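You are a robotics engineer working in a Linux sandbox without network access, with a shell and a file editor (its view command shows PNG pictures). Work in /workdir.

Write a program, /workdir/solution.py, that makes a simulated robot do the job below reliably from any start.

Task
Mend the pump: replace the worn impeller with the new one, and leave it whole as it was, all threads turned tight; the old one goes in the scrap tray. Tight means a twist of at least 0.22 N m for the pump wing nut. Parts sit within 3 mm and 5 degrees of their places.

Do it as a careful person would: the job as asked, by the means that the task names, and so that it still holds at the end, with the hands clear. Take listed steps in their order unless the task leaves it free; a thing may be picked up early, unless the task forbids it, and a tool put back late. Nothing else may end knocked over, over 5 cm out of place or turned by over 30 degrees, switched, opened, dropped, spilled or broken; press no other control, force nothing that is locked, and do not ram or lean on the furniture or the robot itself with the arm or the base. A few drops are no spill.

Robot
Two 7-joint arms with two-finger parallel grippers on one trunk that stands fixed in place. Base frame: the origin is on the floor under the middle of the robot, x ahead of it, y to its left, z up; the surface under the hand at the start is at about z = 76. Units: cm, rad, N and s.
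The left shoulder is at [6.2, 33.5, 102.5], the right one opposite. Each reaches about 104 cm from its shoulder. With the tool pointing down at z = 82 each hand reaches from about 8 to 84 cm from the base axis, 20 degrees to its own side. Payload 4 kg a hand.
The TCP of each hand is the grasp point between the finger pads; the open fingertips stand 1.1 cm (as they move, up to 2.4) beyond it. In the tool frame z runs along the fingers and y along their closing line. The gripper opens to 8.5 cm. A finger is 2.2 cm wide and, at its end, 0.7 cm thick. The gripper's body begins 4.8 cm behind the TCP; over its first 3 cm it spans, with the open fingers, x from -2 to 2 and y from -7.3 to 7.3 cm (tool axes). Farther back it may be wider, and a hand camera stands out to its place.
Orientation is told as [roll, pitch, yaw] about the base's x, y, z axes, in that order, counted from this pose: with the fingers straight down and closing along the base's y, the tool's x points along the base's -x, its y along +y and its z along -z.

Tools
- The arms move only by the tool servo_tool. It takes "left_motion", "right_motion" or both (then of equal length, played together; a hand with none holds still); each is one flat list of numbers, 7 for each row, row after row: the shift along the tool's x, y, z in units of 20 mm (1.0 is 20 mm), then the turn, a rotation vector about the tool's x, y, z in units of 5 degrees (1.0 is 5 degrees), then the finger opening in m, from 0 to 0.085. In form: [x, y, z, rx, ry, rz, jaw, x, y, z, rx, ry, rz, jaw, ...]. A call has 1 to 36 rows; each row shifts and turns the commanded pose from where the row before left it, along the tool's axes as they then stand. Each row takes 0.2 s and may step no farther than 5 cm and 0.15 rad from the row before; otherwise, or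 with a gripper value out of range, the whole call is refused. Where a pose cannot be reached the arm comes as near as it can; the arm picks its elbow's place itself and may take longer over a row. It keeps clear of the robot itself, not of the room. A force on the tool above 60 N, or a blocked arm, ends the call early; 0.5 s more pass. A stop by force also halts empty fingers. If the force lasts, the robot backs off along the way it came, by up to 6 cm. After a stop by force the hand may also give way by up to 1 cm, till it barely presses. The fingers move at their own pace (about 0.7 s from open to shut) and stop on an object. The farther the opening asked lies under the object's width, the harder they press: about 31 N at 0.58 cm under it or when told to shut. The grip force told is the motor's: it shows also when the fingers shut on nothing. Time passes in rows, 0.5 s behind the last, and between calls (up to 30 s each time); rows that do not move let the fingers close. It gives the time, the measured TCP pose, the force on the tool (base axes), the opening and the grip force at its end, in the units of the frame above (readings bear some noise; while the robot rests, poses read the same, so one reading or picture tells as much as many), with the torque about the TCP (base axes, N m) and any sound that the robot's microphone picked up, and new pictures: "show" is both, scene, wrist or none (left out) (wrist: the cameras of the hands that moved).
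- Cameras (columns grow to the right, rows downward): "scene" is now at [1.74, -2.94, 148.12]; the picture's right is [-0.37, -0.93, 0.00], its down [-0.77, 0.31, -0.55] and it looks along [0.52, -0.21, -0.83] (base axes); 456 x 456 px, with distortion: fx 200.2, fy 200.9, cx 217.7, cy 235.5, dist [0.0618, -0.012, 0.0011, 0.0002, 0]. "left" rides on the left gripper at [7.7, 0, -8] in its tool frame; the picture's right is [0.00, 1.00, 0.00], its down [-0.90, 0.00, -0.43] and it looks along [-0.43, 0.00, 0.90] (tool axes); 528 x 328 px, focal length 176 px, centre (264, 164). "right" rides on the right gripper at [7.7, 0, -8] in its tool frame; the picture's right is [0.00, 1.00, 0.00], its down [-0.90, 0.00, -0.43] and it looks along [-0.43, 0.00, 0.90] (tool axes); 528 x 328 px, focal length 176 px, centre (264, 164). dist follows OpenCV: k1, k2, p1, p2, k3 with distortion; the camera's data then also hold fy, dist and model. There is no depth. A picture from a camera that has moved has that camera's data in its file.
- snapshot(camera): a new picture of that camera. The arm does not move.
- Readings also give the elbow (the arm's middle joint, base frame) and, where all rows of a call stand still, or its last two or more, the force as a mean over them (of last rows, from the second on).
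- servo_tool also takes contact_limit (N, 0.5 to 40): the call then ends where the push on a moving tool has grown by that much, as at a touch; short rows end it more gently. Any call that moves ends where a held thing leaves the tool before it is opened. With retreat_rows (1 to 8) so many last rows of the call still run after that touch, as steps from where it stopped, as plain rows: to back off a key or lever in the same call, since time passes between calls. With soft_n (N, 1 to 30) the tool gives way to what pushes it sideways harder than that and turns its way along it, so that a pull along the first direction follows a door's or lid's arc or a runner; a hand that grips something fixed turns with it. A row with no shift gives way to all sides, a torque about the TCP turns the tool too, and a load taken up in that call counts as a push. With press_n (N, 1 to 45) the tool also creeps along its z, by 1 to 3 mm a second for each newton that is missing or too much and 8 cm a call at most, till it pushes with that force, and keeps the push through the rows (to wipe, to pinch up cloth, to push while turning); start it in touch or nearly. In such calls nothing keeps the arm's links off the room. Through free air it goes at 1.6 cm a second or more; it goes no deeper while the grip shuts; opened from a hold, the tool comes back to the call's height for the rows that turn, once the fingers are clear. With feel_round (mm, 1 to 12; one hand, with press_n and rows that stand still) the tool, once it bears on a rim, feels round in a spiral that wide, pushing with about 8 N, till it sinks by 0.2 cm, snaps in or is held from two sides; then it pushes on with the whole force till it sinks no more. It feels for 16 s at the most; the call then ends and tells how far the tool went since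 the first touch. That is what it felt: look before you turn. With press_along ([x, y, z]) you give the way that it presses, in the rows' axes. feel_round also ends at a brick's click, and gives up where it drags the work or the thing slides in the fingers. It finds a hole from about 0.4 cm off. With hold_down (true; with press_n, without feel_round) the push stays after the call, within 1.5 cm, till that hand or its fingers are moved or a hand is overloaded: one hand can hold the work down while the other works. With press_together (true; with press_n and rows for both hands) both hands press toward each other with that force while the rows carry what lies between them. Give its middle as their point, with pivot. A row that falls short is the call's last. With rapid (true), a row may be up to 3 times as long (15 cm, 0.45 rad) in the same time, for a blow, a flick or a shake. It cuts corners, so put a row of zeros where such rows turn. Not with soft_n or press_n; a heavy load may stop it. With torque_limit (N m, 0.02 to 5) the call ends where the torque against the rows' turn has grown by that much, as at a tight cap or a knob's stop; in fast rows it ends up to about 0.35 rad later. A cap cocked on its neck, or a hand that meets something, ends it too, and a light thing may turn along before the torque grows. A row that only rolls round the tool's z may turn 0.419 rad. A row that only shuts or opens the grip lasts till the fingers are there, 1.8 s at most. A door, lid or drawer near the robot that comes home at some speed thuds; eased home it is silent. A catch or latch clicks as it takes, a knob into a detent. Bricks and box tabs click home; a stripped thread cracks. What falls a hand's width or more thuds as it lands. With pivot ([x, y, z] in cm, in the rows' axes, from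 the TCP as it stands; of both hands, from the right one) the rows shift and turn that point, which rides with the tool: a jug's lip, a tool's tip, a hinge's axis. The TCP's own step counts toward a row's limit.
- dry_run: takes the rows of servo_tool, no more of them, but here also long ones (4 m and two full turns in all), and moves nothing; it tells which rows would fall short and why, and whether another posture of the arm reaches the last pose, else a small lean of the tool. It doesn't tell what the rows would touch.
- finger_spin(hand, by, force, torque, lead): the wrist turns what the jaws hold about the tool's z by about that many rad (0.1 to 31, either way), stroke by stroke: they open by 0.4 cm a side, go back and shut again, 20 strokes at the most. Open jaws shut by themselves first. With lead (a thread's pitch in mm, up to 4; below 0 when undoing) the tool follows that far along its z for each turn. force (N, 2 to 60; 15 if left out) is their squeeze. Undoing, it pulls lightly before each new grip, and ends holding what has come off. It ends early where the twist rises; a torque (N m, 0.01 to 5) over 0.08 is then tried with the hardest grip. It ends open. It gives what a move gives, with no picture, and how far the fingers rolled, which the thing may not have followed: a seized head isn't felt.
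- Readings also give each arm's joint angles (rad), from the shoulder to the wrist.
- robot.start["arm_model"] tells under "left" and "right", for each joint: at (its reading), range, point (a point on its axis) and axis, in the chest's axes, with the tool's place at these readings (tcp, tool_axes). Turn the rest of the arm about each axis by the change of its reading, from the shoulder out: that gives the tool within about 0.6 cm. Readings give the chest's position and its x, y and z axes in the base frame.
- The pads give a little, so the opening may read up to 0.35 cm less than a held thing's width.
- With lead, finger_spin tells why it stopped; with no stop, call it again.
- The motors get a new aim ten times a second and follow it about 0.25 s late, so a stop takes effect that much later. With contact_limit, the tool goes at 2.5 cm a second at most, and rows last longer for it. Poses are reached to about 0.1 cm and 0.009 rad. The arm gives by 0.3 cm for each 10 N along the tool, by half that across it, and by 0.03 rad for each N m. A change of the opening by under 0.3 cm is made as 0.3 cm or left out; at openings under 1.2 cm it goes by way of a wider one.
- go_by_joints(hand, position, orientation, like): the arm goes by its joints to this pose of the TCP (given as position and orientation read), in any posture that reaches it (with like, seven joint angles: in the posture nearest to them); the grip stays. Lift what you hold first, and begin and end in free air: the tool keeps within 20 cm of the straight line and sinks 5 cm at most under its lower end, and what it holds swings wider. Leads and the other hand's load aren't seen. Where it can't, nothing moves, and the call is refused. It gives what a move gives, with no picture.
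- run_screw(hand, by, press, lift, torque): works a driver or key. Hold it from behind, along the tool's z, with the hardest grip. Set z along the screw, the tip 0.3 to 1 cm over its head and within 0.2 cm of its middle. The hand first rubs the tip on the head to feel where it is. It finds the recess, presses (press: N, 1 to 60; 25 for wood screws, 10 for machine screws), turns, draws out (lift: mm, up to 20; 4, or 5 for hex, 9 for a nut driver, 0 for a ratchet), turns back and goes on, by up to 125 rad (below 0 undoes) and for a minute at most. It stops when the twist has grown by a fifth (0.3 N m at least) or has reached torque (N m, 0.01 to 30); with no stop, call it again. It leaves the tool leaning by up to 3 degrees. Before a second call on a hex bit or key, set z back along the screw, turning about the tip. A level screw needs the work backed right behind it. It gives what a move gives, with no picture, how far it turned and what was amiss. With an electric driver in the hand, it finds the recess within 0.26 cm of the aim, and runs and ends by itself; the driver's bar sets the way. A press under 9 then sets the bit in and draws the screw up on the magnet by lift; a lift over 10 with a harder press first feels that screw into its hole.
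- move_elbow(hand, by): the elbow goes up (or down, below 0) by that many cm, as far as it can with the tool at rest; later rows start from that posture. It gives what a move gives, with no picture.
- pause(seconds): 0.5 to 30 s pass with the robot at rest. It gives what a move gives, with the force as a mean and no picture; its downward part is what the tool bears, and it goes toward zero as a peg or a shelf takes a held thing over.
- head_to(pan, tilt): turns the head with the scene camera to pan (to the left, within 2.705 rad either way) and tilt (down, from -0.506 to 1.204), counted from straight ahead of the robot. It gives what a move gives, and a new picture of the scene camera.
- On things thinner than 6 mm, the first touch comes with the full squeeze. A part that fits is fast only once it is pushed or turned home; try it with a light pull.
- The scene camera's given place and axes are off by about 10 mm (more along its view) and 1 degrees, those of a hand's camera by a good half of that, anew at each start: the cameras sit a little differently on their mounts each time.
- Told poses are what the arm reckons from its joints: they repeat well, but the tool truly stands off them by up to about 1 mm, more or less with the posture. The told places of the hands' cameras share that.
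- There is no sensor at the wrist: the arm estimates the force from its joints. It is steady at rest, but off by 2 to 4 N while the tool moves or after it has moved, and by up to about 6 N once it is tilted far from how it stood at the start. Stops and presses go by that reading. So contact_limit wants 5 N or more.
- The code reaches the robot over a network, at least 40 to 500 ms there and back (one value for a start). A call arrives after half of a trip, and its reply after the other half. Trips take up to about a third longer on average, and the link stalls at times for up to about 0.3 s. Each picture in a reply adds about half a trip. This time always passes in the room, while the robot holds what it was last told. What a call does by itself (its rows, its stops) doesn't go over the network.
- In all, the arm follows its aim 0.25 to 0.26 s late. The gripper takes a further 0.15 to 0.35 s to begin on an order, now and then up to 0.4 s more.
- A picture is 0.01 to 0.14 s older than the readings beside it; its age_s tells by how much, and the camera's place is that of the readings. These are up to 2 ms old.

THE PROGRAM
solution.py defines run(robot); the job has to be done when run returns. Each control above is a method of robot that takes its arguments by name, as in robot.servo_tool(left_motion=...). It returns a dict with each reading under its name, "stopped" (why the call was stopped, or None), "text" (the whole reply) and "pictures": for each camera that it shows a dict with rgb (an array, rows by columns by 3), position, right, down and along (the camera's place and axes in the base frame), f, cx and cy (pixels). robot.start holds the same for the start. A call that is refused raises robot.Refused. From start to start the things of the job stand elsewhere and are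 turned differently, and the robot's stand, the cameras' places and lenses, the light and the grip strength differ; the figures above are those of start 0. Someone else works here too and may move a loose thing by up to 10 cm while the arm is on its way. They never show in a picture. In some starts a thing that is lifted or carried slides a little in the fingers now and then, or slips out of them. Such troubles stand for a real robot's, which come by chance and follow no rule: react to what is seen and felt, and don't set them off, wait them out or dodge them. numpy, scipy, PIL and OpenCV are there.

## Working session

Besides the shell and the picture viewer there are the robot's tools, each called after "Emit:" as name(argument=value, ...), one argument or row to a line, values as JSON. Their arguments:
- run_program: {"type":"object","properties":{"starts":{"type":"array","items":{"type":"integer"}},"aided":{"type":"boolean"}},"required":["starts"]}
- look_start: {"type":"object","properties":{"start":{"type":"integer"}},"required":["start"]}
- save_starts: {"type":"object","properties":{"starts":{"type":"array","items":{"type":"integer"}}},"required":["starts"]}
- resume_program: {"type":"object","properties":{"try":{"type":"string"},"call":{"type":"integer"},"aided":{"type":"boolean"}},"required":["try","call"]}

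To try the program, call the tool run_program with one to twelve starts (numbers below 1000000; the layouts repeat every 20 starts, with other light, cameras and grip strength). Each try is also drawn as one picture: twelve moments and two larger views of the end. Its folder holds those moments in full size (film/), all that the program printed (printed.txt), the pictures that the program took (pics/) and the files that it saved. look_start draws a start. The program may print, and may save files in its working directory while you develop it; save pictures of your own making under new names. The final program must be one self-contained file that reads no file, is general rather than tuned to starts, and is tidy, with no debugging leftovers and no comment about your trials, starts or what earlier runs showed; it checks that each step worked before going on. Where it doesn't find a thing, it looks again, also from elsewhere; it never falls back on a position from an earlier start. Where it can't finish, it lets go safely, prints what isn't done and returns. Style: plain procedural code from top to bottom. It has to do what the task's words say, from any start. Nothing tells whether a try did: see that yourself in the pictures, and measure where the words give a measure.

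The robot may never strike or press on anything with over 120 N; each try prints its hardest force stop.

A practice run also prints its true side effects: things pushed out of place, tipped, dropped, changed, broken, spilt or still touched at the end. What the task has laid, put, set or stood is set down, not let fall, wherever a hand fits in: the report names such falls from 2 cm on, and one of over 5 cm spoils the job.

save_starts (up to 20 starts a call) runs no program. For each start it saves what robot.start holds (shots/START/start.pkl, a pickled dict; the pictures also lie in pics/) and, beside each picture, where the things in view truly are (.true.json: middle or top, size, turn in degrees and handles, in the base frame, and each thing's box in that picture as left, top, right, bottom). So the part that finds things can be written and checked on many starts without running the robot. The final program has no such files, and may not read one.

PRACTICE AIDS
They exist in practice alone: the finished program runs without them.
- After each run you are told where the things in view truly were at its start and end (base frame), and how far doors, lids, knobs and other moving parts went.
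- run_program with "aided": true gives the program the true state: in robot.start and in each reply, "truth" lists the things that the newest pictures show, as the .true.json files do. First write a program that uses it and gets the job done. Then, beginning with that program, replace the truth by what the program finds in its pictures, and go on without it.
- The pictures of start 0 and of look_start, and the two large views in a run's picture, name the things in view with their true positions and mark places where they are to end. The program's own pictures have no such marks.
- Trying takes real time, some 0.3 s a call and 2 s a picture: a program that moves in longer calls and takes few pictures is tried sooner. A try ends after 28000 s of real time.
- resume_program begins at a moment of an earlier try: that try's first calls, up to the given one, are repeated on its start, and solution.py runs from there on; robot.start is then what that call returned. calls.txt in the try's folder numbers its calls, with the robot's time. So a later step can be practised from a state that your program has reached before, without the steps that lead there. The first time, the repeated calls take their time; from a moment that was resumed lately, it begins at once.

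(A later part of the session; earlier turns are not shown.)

```bash
cd /workdir && wc -l src/*.py && cat src/a_head.py src/b_see.py
```

```text
  181 src/a_head.py
  254 src/b_see.py
  158 src/c_move.py
  546 src/d_job.py
   32 src/z_dev.py
 1171 total
"""Mend the pump with the right arm: take off the wing nuts and the cover, swap the impeller,
and close the pump again. Parts are found by fitting their edges to the hand camera's pictures.

Lengths are in cm and angles in rad. A pose is a pair (position, rotation matrix); a part's own
frame has its origin in the middle of its foot and z up.
"""
import cv2
import numpy as np
from scipy.ndimage import map_coordinates
from scipy.optimize import least_squares
from scipy.spatial.transform import Rotation

PI = np.pi
UP = np.array([0.0, 0.0, 1.0])
DOWN = np.diag([-1.0, 1.0, -1.0])       # the tool's axes when it points down at yaw 0
CAMERA = np.array([7.68, 0.0, -8.0])    # the hand camera's told place in the tool frame
FINGERTIP = 2.45                        # how far the nearly shut fingers reach beyond the TCP
BENCH = 76.0

# The pump, with heights counted from the bench.
SEAT = 11.3                             # the impeller's foot
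RIM = 13.5                              # the cover's foot
PLATE = 14.0                            # a tight nut's foot
STUD_TOP = 14.8
BOSS_TOP = 16.1                         # the top of the cover's strainer
STUD = 6.8                              # from the pump's axis to each stud

state = {}


class Trouble(Exception):
    """The job cannot go on."""


class Mishap(Exception):
    """A step went wrong and has to be begun again."""


# ---------------------------------------------------------------- geometry

def spin(angle):
    return Rotation.from_rotvec([0, 0, angle]).as_matrix()


def turn(vector):
    return Rotation.from_rotvec(vector).as_matrix()


def wrap(angle, period, middle=0.0):
    """The angle, changed by whole periods to lie nearest to middle."""
    return middle + (angle - middle + period / 2) % period - period / 2


def yaw_of(pose):
    return np.arctan2(pose[1][1, 0], pose[1][0, 0])


def tilt_of(pose):
    return np.arccos(np.clip(pose[1][2, 2], -1, 1))


def apart(a, b):
    """The level distance between two points."""
    return np.hypot(a[0] - b[0], a[1] - b[1])


def standing(point, z, yaw=0.0):
    return np.array([point[0], point[1], z]), spin(yaw)


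def chain(a, b):
    return a[0] + a[1] @ b[0], a[1] @ b[1]


def inverse(pose):
    return -pose[1].T @ pose[0], pose[1].T


def place(pose, points):
    return points @ pose[1].T + pose[0]


def raised(pose, by):
    return pose[0] + by * UP, pose[1]


# ---------------------------------------------------------------- the parts' shapes
# An edge point is [x, y, z, outward normal (3), z of the outline where its wall faces the
# camera]; the last is NaN where the outline is then of no use.

def arc(centre, radius, count, start=0.0, end=2 * PI, facing=None):
    angle = start + (np.arange(count) + 0.5) / count * (end - start)
    out = np.c_[np.cos(angle), np.sin(angle), 0 * angle]
    return np.c_[centre + radius * out, out, np.full(count, centre[2] if facing is None else facing)]


def eared_disc(z):
    half = [arc([0, 0, z], 6.19, 30, 0.22, PI - 0.22, np.nan),
            arc([STUD, 0, z], 1.08, 18, -1.7, 1.7, np.nan)]
    half = np.concatenate(half)
    return np.concatenate([half, half * [-1, -1, 1, -1, -1, 1, 1]])


def strainer_holes():
    return np.concatenate([arc(spin(2 * PI * k / count) @ [radius, 0, 2.6], 0.17, 6)
                           for radius, count in ((0.8, 6), (1.7, 12)) for k in range(count)])


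def impeller_edges(disc):
    radius = np.linspace(1.5, 3.35, 9)
    edges = [arc([0, 0, 2.8], 1.11, 24), disc]
    for vane in range(6):
        angle = vane * PI / 3 - 0.572 + 0.375 * (radius - 2.3)
        out = np.c_[np.cos(angle), np.sin(angle), 0 * angle]
        across = np.cross(UP, out) - 0.375 * radius[:, None] * out
        across /= np.linalg.norm(across, axis=1)[:, None]
        for side in (across, -across):
            edges.append(np.c_[radius[:, None] * out + 1.5 * UP + 0.155 * side, side, 1.5 + 0 * radius])
    return np.concatenate(edges)


def tray_edges():
    along = np.linspace(-0.8, 0.8, 14)
    half = ([[6.5 * a, 5.25, 2.2, 0, 1, 0, 0] for a in along]
            + [[6.5, 5.25 * a, 2.2, 1, 0, 0, 0] for a in along])
    return np.concatenate([half, np.array(half) * [-1, -1, 1, -1, -1, 1, 1]])


def nut_solids():
    """The corners of the nut's convex pieces: the hub and the two wings."""
    hub = np.concatenate([arc([0, 0, z], 0.68, 20)[:, :3] for z in (0, 0.85)])
    profile = [(0.5, 0.1), (1.35, 0.62), (1.72, 1.3), (1.56, 1.72), (1.22, 1.78), (0.5, 0.85)]
    wing = np.array([[x, y, z] for x, z in profile for y in (-0.18, 0.18)])
    return [hub, wing, wing * [-1, 1, 1]]


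# shade: mixes of red, green and blue, in the least of which the part stands out; middle and
# radius: its blob in a picture; period: its symmetry; grip: the TCP's height over its foot;
# across: the hand's yaw on it; opening and width: the jaws before and after they shut on it;
# slack: its play in yaw on the pump; perches: the heights at which it may lie on the pump.
COVER = dict(name='cover', edges=np.r_[eared_disc(0.5), strainer_holes()], outline=eared_disc(0.5),
             shade=[(-0.4, -0.3, -0.3)], middle=0.5, radius=6.2, period=PI,
             grip=3.1, across=PI / 2, opening=6.9, width=5.45, slack=0.15, perches=(RIM, STUD_TOP))
HOUSING = dict(name='pump', edges=eared_disc(0.0), shade=[(-1.0, 0.5, 0.0)],
               middle=0.0, radius=6.2, period=PI)
NEW = dict(name='new impeller', edges=impeller_edges(arc([0, 0, 0.4], 3.61, 42, facing=0.0)),
           shade=[(-0.3, 0.3, 1.0)],
           middle=0.8, radius=3.6, period=PI / 3,
           grip=4.15, across=0.0, opening=3.6, width=2.2, slack=0.8, perches=(SEAT, RIM))
WORN = dict(NEW, name='worn impeller', edges=impeller_edges(arc([0, 0, 0.3], 3.61, 42) * [1, 1, 1, -1, -1, 1, 1]),
            shade=[(1.4, 0.3, 0.0)], blob=[(-0.6, 0.0, 0.0), (0.8, -1.6, 0.0)], opening=4.2)
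TRAY = dict(name='scrap tray', edges=tray_edges(), shade=[(1.0, -1.2, 0.2)],
            middle=1.5, radius=5.8, period=PI)
NUTS = [dict(name=name, side=side, solids=nut_solids(), middle=0.8, radius=0.9, period=PI,
             grip=2.62, across=0.0, opening=3.0, width=1.3, perches=(PLATE, BOSS_TOP))
        for name, side in (('first wing nut', 1), ('second wing nut', -1))]

# The ways in which a nut can lie: upright, on its side and on its wing tips.
NUT_RESTS = [turn([tilt, 0, 0]) for tilt in (0.0, 2.06, PI)]


def is_nut(part):
    return 'side' in part


def middle_of(part, pose):
    return place(pose, part['middle'] * UP)


def lowest(part, pose):
    """The height of the part's lowest point."""
    points = np.concatenate(part['solids']) if is_nut(part) else arc([0, 0, 0], part['radius'], 16)[:, :3]
    return place(pose, points)[:, 2].min()


def lying(part, point, level, axes):
    """The pose with these axes in which the part rests on that level, its middle over the point."""
    pose = point - axes @ (part['middle'] * UP), axes
    return raised(pose, level - lowest(part, pose))


# ---------------------------------------------------------------- seeing

def tool_pose(reading):
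    angles = Rotation.from_euler('xyz', reading['right_orientation'])
    return np.array(reading['right_position'], float), angles.as_matrix() @ DOWN


def view_of(reading):
    """The hand camera's picture in a reply, with all that is needed to measure in it."""
    picture = reading['pictures']['right']
    tool = tool_pose(reading)
    axes = Rotation.from_matrix(np.c_[picture['right'], picture['down'], picture['along']])
    return dict(rgb=picture['rgb'].astype(np.float32), tool=tool, jaw=reading['right_width'],
                camera=(tool[0] + tool[1] @ CAMERA, axes.as_matrix()), focus=picture['f'],
                centre=np.array([picture['cx'], picture['cy']]), held=state.get('held'))


def camera_pose(view, mount=None):
    mount = state['mount'] if mount is None else mount
    return chain(view['camera'], (mount[:3], turn(mount[3:])))


def project(view, points, mount=None):
    position, axes = camera_pose(view, mount)
    seen = (points - position) @ axes
    return seen[..., :2] / np.maximum(seen[..., 2:], 0.5) * view['focus'] + view['centre']


def sample(image, pixels):
    return map_coordinates(image, [pixels[..., 1], pixels[..., 0]], order=1, mode='nearest')


def shaded(view, part, blur):
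    """A grey picture in which the part is brighter than what lies round it."""
    rgb = cv2.GaussianBlur(view['rgb'], (0, 0), blur)
    if not is_nut(part):
        return (rgb @ np.float32(part['shade']).T).min(axis=-1)
    red, green, blue = rgb[..., 0], rgb[..., 1], rgb[..., 2]
    return 200 * (green - blue - np.maximum(0, red - 2 * green)) / (green + blue + 14)


def in_sight(view, points):
    """Which points lie in the picture and are not hidden by the fingers or by what they hold."""
    pixels = project(view, points)
    seen = np.all((pixels > 3) & (pixels < np.array(view['rgb'].shape[1::-1]) - 4), axis=-1)
    eye = place(inverse(view['tool']), camera_pose(view)[0])
    ray = place(inverse(view['tool']), points) - eye
    for x in np.linspace(-1.2, 1.2, 5):
        share = (x - eye[0]) / np.minimum(ray[..., 0], -1e-6)
        y, z = abs(eye[1] + share * ray[..., 1]), eye[2] + share * ray[..., 2]
        beside = y - view['jaw'] / 2
        finger = (beside > -0.12) & (beside < 2.5 - 0.55 * z) & (z < FINGERTIP + 0.12)
        seen &= ~((share < 1) & (finger | (z < -4)))
    if view['held']:
        depth = view['held']['grip']
        passing = eye + ray * ((depth - eye[2]) / np.maximum(ray[..., 2:], 1e-6))
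        behind = np.hypot(passing[..., 0], passing[..., 1]) < view['held']['radius'] + 0.4
        seen &= ~(behind & (eye[2] + ray[..., 2] > depth + 1.5))
    return seen


def silhouette(view, solids, pose):
    """Points on the outline of convex pieces, and the outline's normals in the picture."""
    hulls, points, normals, owners = [], [], [], []
    for number, corners in enumerate(solids):
        pixels = project(view, place(pose, corners))
        order = cv2.convexHull(pixels.astype(np.float32), returnPoints=False)[:, 0]
        side = np.roll(pixels[order], -1, axis=0) - pixels[order]
        out = np.c_[side[:, 1], -side[:, 0]] / (np.linalg.norm(side, axis=1)[:, None] + 1e-9)
        hulls.append((out, (out * pixels[order]).sum(1)))
        for a, b, normal in zip(corners[order], corners[np.roll(order, -1)], out):
            count = max(1, round(np.linalg.norm(b - a) / 0.16))
            points += [a + (b - a) * (k + 0.5) / count for k in range(count)]
            normals += [normal] * count
            owners += [number] * count
    points, normals, owners = np.array(points), np.array(normals), np.array(owners)
    pixels = project(view, place(pose, points))
    free = np.ones(len(points), bool)
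    for number, (out, offset) in enumerate(hulls):
        free &= (owners == number) | ((pixels @ out.T - offset).max(1) > 0.5)
    return points[free], normals[free]


def contour(view, part, pose):
    """The part's edge points, in its own frame, and their outward normals in the picture."""
    if is_nut(part):
        return silhouette(view, part['solids'], pose)
    edges = part['edges']
    eye = place(inverse(pose), camera_pose(view)[0])
    points, out = edges[:, :3].copy(), edges[:, 3:6]
    facing = ((eye - points) * out).sum(1) > 0
    points[facing, 2] = edges[facing, 6]
    useful = np.isfinite(points[:, 2])
    points, out = points[useful], out[useful]
    pixels, along, outside = (project(view, place(pose, points + 0.01 * step))
                              for step in (0, np.cross(UP, out), out))
    normals = (along - pixels)[:, ::-1] * [1, -1]
    normals *= np.sign((normals * (outside - pixels)).sum(1))[:, None]
    return points, normals / (np.linalg.norm(normals, axis=1)[:, None] + 1e-9)


def match_edges(view, part, pose, reach):
    """For each edge point in sight, the edge in the picture within reach pixels of it.

    Gives the points, the pixels found, the normals, and whether each edge is a clear one.
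    """
    points, normals = contour(view, part, pose)
    seen = in_sight(view, place(pose, points))
    points, normals = points[seen], normals[seen]
    pixels = project(view, place(pose, points))
    steps = np.arange(-reach - 1.5, reach + 1.51, 0.5)
    profile = sample(shaded(view, part, 0.6), pixels[:, None] + steps[:, None] * normals[:, None])
    drop, steps = profile[:, :-2] - profile[:, 2:], steps[1:-1]
    best = 1 + np.argmax((drop * np.exp(-0.5 * (steps / reach) ** 2))[:, 1:-1], axis=1)
    before, peak, after = (drop[np.arange(len(best)), best + k] for k in (-1, 0, 1))
    fine = np.clip(0.5 * (before - after) / np.minimum(before - 2 * peak + after, -1e-6), -1, 1)
    return points, pixels + (steps[best] + 0.5 * fine)[:, None] * normals, normals, peak > 2.5


def misfit(view, pose, matches, mount=None):
    points, pixels, normals, clear = matches
    return ((project(view, place(pose, points), mount) - pixels) * normals).sum(1)[clear]


def rough(part):
    """The part without its fine details, which mislead a fit that is still far off."""
    return dict(part, edges=part['outline']) if 'outline' in part else part


def refine(view, part, pose, give):
    """Fit the part's edges to the picture; gives the pose and the share of edges that agree.

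    give tells how far the pose may be off: three shifts and three turns, in the tool's axes.
    """
    axes, give = view['tool'][1], np.array(give)

    def moved(change):
        return pose[0] + axes @ change[:3], turn(axes @ change[3:]) @ pose[1]

    change = np.zeros(6)
    for reach in (5, 3, 2, 1.5, 1.5):
        matches = match_edges(view, rough(part) if reach > 2 else part, moved(change), reach)
        if matches[3].sum() < 16:
            return pose, 0.0
        for _ in range(4):
            errors = misfit(view, moved(change), matches)
            slope = np.array([misfit(view, moved(change + 1e-4 * step), matches) - errors
                              for step in np.eye(6)]).T / 1e-4
            weighted = slope.T / (1 + (errors / (reach / 4)) ** 2)
            change -= np.linalg.solve(weighted @ slope + np.diag(give ** -2.0),
                                      weighted @ errors + change / give ** 2)
    matches = match_edges(view, part, moved(change), 2.5)
    return moved(change), np.sum(abs(misfit(view, moved(change), matches)) < 0.8) / max(40, len(matches[0]))


def sweep(view, part, pose, span, swing):
    """The best of all poses up to span cm aside of this one and up to swing rad round from it."""
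    pixel = np.linalg.norm(camera_pose(view)[0] - pose[0]) / view['focus']
    step = max(1.5 * pixel, span / 10)
    image = shaded(view, part, 0.6 * step / pixel)
    slopes = [cv2.Sobel(image, -1, *order) * step / pixel / 8 for order in ((1, 0), (0, 1))]
    line = step * np.arange(-np.ceil(span / step), np.ceil(span / step) + 1)
    shifts = np.array([[x, y, 0] for x in line for y in line])
    count = 2 * int(np.ceil(swing * max(part['radius'], 1.7) / step / 2)) + 1
    best = (-np.inf, pose)
    for angle in swing * (np.arange(count) * 2 + 1 - count) / count:
        turned = lying(part, middle_of(part, pose), lowest(part, pose), spin(angle) @ pose[1])
        points, normals = contour(view, rough(part), turned)
        points = place(turned, points) + shifts[:, None]
        pixels = project(view, points)
        drop = -sum(sample(slope, pixels) * normal for slope, normal in zip(slopes, normals.T))
        seen = in_sight(view, points)
        scores = (seen * drop / (abs(drop) + 8)).sum(1) / (seen.sum(1) + 0.2 * len(normals))
        if scores.max() > best[0]:
            best = scores.max(), (turned[0] + shifts[scores.argmax()], turned[1])
    return best[1]


def level_grid(centre, half, step):
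    line = np.arange(-half, half + step / 2, step)
    return centre + np.stack(np.meshgrid(line, line, [0.0]), axis=-1)[:, :, 0]


def blobs(view, part, centre, span, count=6):
    """The points up to span cm from centre that look most like the part's middle, by size and colour."""
    radius = part['radius']
    step = min(0.5, radius / 4)
    grid = level_grid(centre, span + 2 * radius, step)
    seen = in_sight(view, grid).astype(np.float32)
    image = shaded(view, dict(part, shade=part['blob']) if 'blob' in part else part, 0.7)
    image = sample(image, project(view, grid)) * seen

    def mean(mask):
        mask = mask.astype(np.float32) / mask.sum()
        share = cv2.filter2D(seen, -1, mask)
        return np.where(share > 0.4, cv2.filter2D(image, -1, mask) / (share + 1e-6), np.nan)

    x, y = level_grid(np.zeros(3), 2 * radius, step).T[:2] / radius
    distance = np.hypot(x, y)
    ring = (distance > 1.15) & (distance < 1.15 + 1 / max(radius, 1.2))
    brightest = np.fmax.reduce([mean(ring & (side > 0.7 * distance)) for side in (x, y, -x, -y)])
    score = np.nan_to_num(mean(distance < 0.9) - (mean(ring) + brightest) / 2)
    score[np.linalg.norm(grid - centre, axis=-1) > span] = 0
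    found = []
    while len(found) < count and score.max() > 10:
        found.append(grid.reshape(-1, 3)[score.argmax()])
        score[np.linalg.norm(grid - found[-1], axis=-1) < max(radius, 2)] = 0
    return found


# How far off a guess may be: for a part on level ground, before the camera is calibrated,
# for a part that may lie askew, and for a part or a nut in the fingers.
LEVEL = (2, 2, 0.08, 0.004, 0.004, 1)
UNSURE = (2, 2, 2, 0.02, 0.02, 1)
ASKEW = (2, 2, 2, 0.2, 0.2, 1)
HELD = (0.5, 0.1, 0.3, 0.02, 0.06, 0.3)
HELD_NUT = (0.5, 0.01, 0.01, 0.01, 0.04, 0.1)
GOOD = 0.5                                   # the share of agreeing edges that tells a true fit


def fit(view, part, guess, span, swing, give=LEVEL):
    return refine(view, part, sweep(view, part, guess, span, swing), give)


def other_nut_at(view, part, point):
    """Whether the nut that shows at this point is known to be the other one."""
    known = [middle_of(nut, state['at'][nut['name']]) for nut in NUTS if is_nut(part) and nut is not part]
    size = 2.2 * view['focus'] / np.linalg.norm(camera_pose(view)[0] - point)
    return any(np.linalg.norm(project(view, other) - project(view, point)) < size for other in known)


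def spot(view, part, guess, span):
    """The part's pose up to span cm from the guessed one and on about the same level, or None."""
    gives = [LEVEL] if state['calibrated'] else [UNSURE]
    if state['calibrated'] and 'grip' in part and not is_nut(part):
        gives.append(ASKEW)
    trials = [(guess, 0.8, 0.15)]
    for point in blobs(view, part, middle_of(part, guess), span):
        for axes in NUT_RESTS if is_nut(part) else [spin(yaw_of(guess))]:
            swing = part['period'] / 2 if abs(axes[2, 2]) > 0.9 else PI
            trials.append((lying(part, point, lowest(part, guess), axes), 0.4 + 0.4 * part['radius'], swing))
    best, quality = guess, 0.0
    for start, shift, swing in trials:
        if quality < 0.8 and not other_nut_at(view, part, middle_of(part, start)):
            start = sweep(view, part, start, shift, swing)
            for give in gives:
                pose, share = refine(view, part, start, give)
                share -= 0.05 if give is ASKEW else 0.0
                if share > quality + 0.05:
                    best, quality = pose, share
    note('spot', view, part, best, quality)
    return best if quality > GOOD else None
```

```bash
cd /workdir && cat src/c_move.py src/z_dev.py dev/build.sh
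```

```text
# ---------------------------------------------------------------- moving
# The wrist serves hand yaws from about -5.4 to 0.2. Nuts are turned between LOW and HIGH.

MID_YAW = -2.6
HIGH = -1.2
LOW = HIGH - PI
CARRY = BENCH + 21.0                         # the TCP's height that clears the pump
FAR = 61.0                                   # beyond this x the upright hand gets near the wall's fittings


def tool():
    return tool_pose(state['reading'])


def hand_yaw(pose):
    axes = pose[1] @ DOWN
    return wrap(np.arctan2(axes[1, 0] - axes[0, 1], axes[0, 0] + axes[1, 1]), 2 * PI, MID_YAW)


def hand_at(point, z, yaw, lean=(0, 0, 0)):
    return np.array([point[0], point[1], z]), turn(lean) @ spin(yaw) @ DOWN


def pitched(yaw, pitch):
    """The tool's axes when it is swung about its closing line; a positive pitch lifts the camera."""
    return spin(yaw) @ turn([0, pitch, 0]) @ DOWN


def backed(hand, by):
    return hand[0] - by * hand[1][:, 2], hand[1]


def row(shift=(0, 0, 0), rotation=(0, 0, 0), jaw=None):
    jaw = state['jaw'] if jaw is None else jaw
    return [*(np.array(shift) / 2), *(np.array(rotation) / np.radians(5)), jaw / 100]


def rows_between(start, end, step=4.0, jaw=None):
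    """Rows for a straight move, with the yaw kept within the wrist's range."""
    yaws = np.array([hand_yaw(start), hand_yaw(end)])
    leans = np.array([Rotation.from_matrix(pose[1] @ DOWN @ spin(-yaw)).as_rotvec()
                      for pose, yaw in zip((start, end), yaws)])
    turning = np.hypot(yaws[1] - yaws[0], np.linalg.norm(leans[1] - leans[0]))
    count = int(np.ceil(max(np.linalg.norm(end[0] - start[0]) / step, turning / 0.135, 1)))
    rows, last = [], start
    for share in np.arange(1, count + 1) / count:
        mix = np.array([1 - share, share])
        point = mix @ np.array([start[0], end[0]])
        pose = hand_at(point, point[2], mix @ yaws, mix @ leans)
        shift, rotation = chain(inverse(last), pose)
        rows.append(row(shift, Rotation.from_matrix(rotation).as_rotvec(), jaw))
        last = pose
    return rows


def roll_rows(angle, sink=0.0, jaw=None, step=0.4):
    """Rows that change the hand's yaw by angle, turning about the tool's axis."""
    count = int(np.ceil(abs(angle) / step)) or 1
    return [row((0, 0, sink / count), (0, 0, -angle / count), jaw)] * count


def play(rows, look=False, **options):
    """Run rows on the right arm; tells whether a contact or torque limit ended them."""
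    for first in range(0, len(rows), 36):
        part = rows[first:first + 36]
        show = 'wrist' if look and first + 36 >= len(rows) else 'none'
        reading = state['robot'].servo_tool(
            right_motion=[float(value) for values in part for value in values], show=show, **options)
        state.update(reading=reading, jaw=part[-1][6] * 100)
        stopped = reading['stopped'] or ''
        if 'asked' in stopped:
            return True
        if stopped or 'out of reach' in reading['text']:
            raise Mishap(stopped or 'a pose was out of reach')
    return False


def go(*poses, step=4.0, jaw=None, **options):
    """Move through the poses, starting from where the tool is measured to be."""
    rows = []
    for start, end in zip((tool(),) + poses, poses):
        rows += rows_between(start, end, step, jaw)
    return play(rows, **options)


def above(pose):
    """The pose clear of the pump over this one: upright, unless the wall's fittings forbid it."""
    if pose[0][2] >= CARRY or pose[0][0] > FAR + 1:
        return raised(pose, max(0, CARRY - pose[0][2]))
    return hand_at(pose[0], CARRY, hand_yaw(pose))


def travel(pose, jaw=None):
    """Rise clear of the pump, cross over, and stop at the pose or above it at that height."""
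    route = [above(tool()), above(pose)]
    for point, axes in list(route):
        if point[0] > FAR + 1:
            route.insert(-1, (np.r_[FAR, point[1:]], axes))
    go(*route, jaw=jaw)


def settle(pose):
    """Go to the pose and correct what is left, in free air."""
    for _ in range(4):
        go(pose)
        shift, rotation = chain(inverse(pose), tool())
        if np.hypot(*shift[:2]) < 0.035 and Rotation.from_matrix(rotation).magnitude() < 0.007:
            break


def sink(pose, jaw=None):
    """Go down to the pose, wary of what may be in the way; tells whether it got there."""
    for limit in (8, 12):
        if not go(pose, step=0.5, jaw=jaw, contact_limit=limit):
            return True
    return tool()[0][2] < pose[0][2] + 0.25


def bear_down(pose):
    """Lower the held part until it bears; gives the height left over the pose where it should."""
    for limit in (5, 7):
        before = tool()[0][2]
        go(raised(pose, -0.45), step=0.2, contact_limit=limit)
        gap = tool()[0][2] - pose[0][2]
        if gap < 0.3 or before - tool()[0][2] < 0.15:
            break
    return gap


def set_jaw(opening):
    play([row(jaw=opening)] * 2)
    return state['reading']['right_width']


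def look():
    play([row()], look=True)
    return view_of(state['reading'])


def ease_arm(point):
    """Take the posture with the elbow up that leaves the wrist its widest range of yaw."""
    try:
        state['reading'] = state['robot'].go_by_joints(
            hand='right', position=[float(value) for value in point],
            orientation=[0.0, 0.0, -PI / 2], like=[-0.1, 0.4, -0.4, 1.2, 0.15, 1.55, 1.2])
    except state['robot'].Refused:
        travel(hand_at(point, point[2], -PI / 2))


def park_left_hand():
    reading = state['reading']
    axes = Rotation.from_euler('xyz', reading['left_orientation']).as_matrix() @ DOWN
    shift = axes.T @ (np.array([38, 40, 112]) - reading['left_position'])
    count = int(np.ceil(np.linalg.norm(shift) / 4)) or 1
    state['reading'] = state['robot'].servo_tool(
        left_motion=[float(value) for value in row(shift / count, jaw=8.5)] * count)




# ---- development only
import pickle, traceback
np.set_printoptions(precision=2, suppress=True, linewidth=200)
LOG, SHOTS, NOTES = [], [], []
def say(*a, quiet=False):
    line = '%d %s' % (state['reading']['t'], ' '.join(str(x) for x in a)); LOG.append(line)
def note(tag, view, part, pose, quality):
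    NOTES.append(dict(tag=tag, shot=len(SHOTS) - 1, part=part['name'], pose=pose, quality=quality, mount=state['mount'].copy()))
    say('  ', tag, '#%d' % (len(SHOTS) - 1), part['name'], pose[0], round(np.degrees(yaw_of(pose)), 1), round(np.degrees(tilt_of(pose)), 1), 'q%.2f' % quality)
_look, _run = look, run
def look():
    v = _look(); r = state['reading']
    SHOTS.append(dict(tag='', cam='right', pic=r['pictures']['right'], held=state['held'] and state['held']['name'], mount=state['mount'].copy(), r={k: x for k, x in r.items() if k not in ('pictures', 'text')}))
    return v
class Spy:
    def __init__(s, robot): s.robot = robot; s.n = 0
    def __getattr__(s, k):
        f = getattr(s.robot, k)
        if k in ('start', 'Refused'): return f
        def g(**kw):
            r = f(**kw); s.n += 1
            heard = [l for l in r['text'].split('\n') if 'heard' in l]
            if 'right_position' in r:
                LOG.append('      c%d t%d %s %s F%s T%s w%s q%s %s %s' % (s.n, r['t'], r['right_position'], r['right_orientation'], np.round(r['right_force']).astype(int), r['right_wrist_torque'][2], r['right_width'], np.round(r['right_joint angles'], 1)[[0, 2, 6]], (r['stopped'] or '')[:75], heard or ''))
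            return r
        return g
def run(robot):
    try: _run(Spy(robot))
    except Exception: LOG.append(traceback.format_exc()); print(traceback.format_exc()[-600:])
    open('log.txt', 'w').write('\n'.join(LOG)); pickle.dump(SHOTS, open('shots.pkl', 'wb')); pickle.dump(NOTES, open('notes.pkl', 'wb'))
cd /workdir; cat src/a_head.py src/b_see.py src/c_move.py src/d_job.py src/z_dev.py > solution.py; python3 -m pyflakes solution.py 2>/dev/null || python3 -m py_compile solution.py
```

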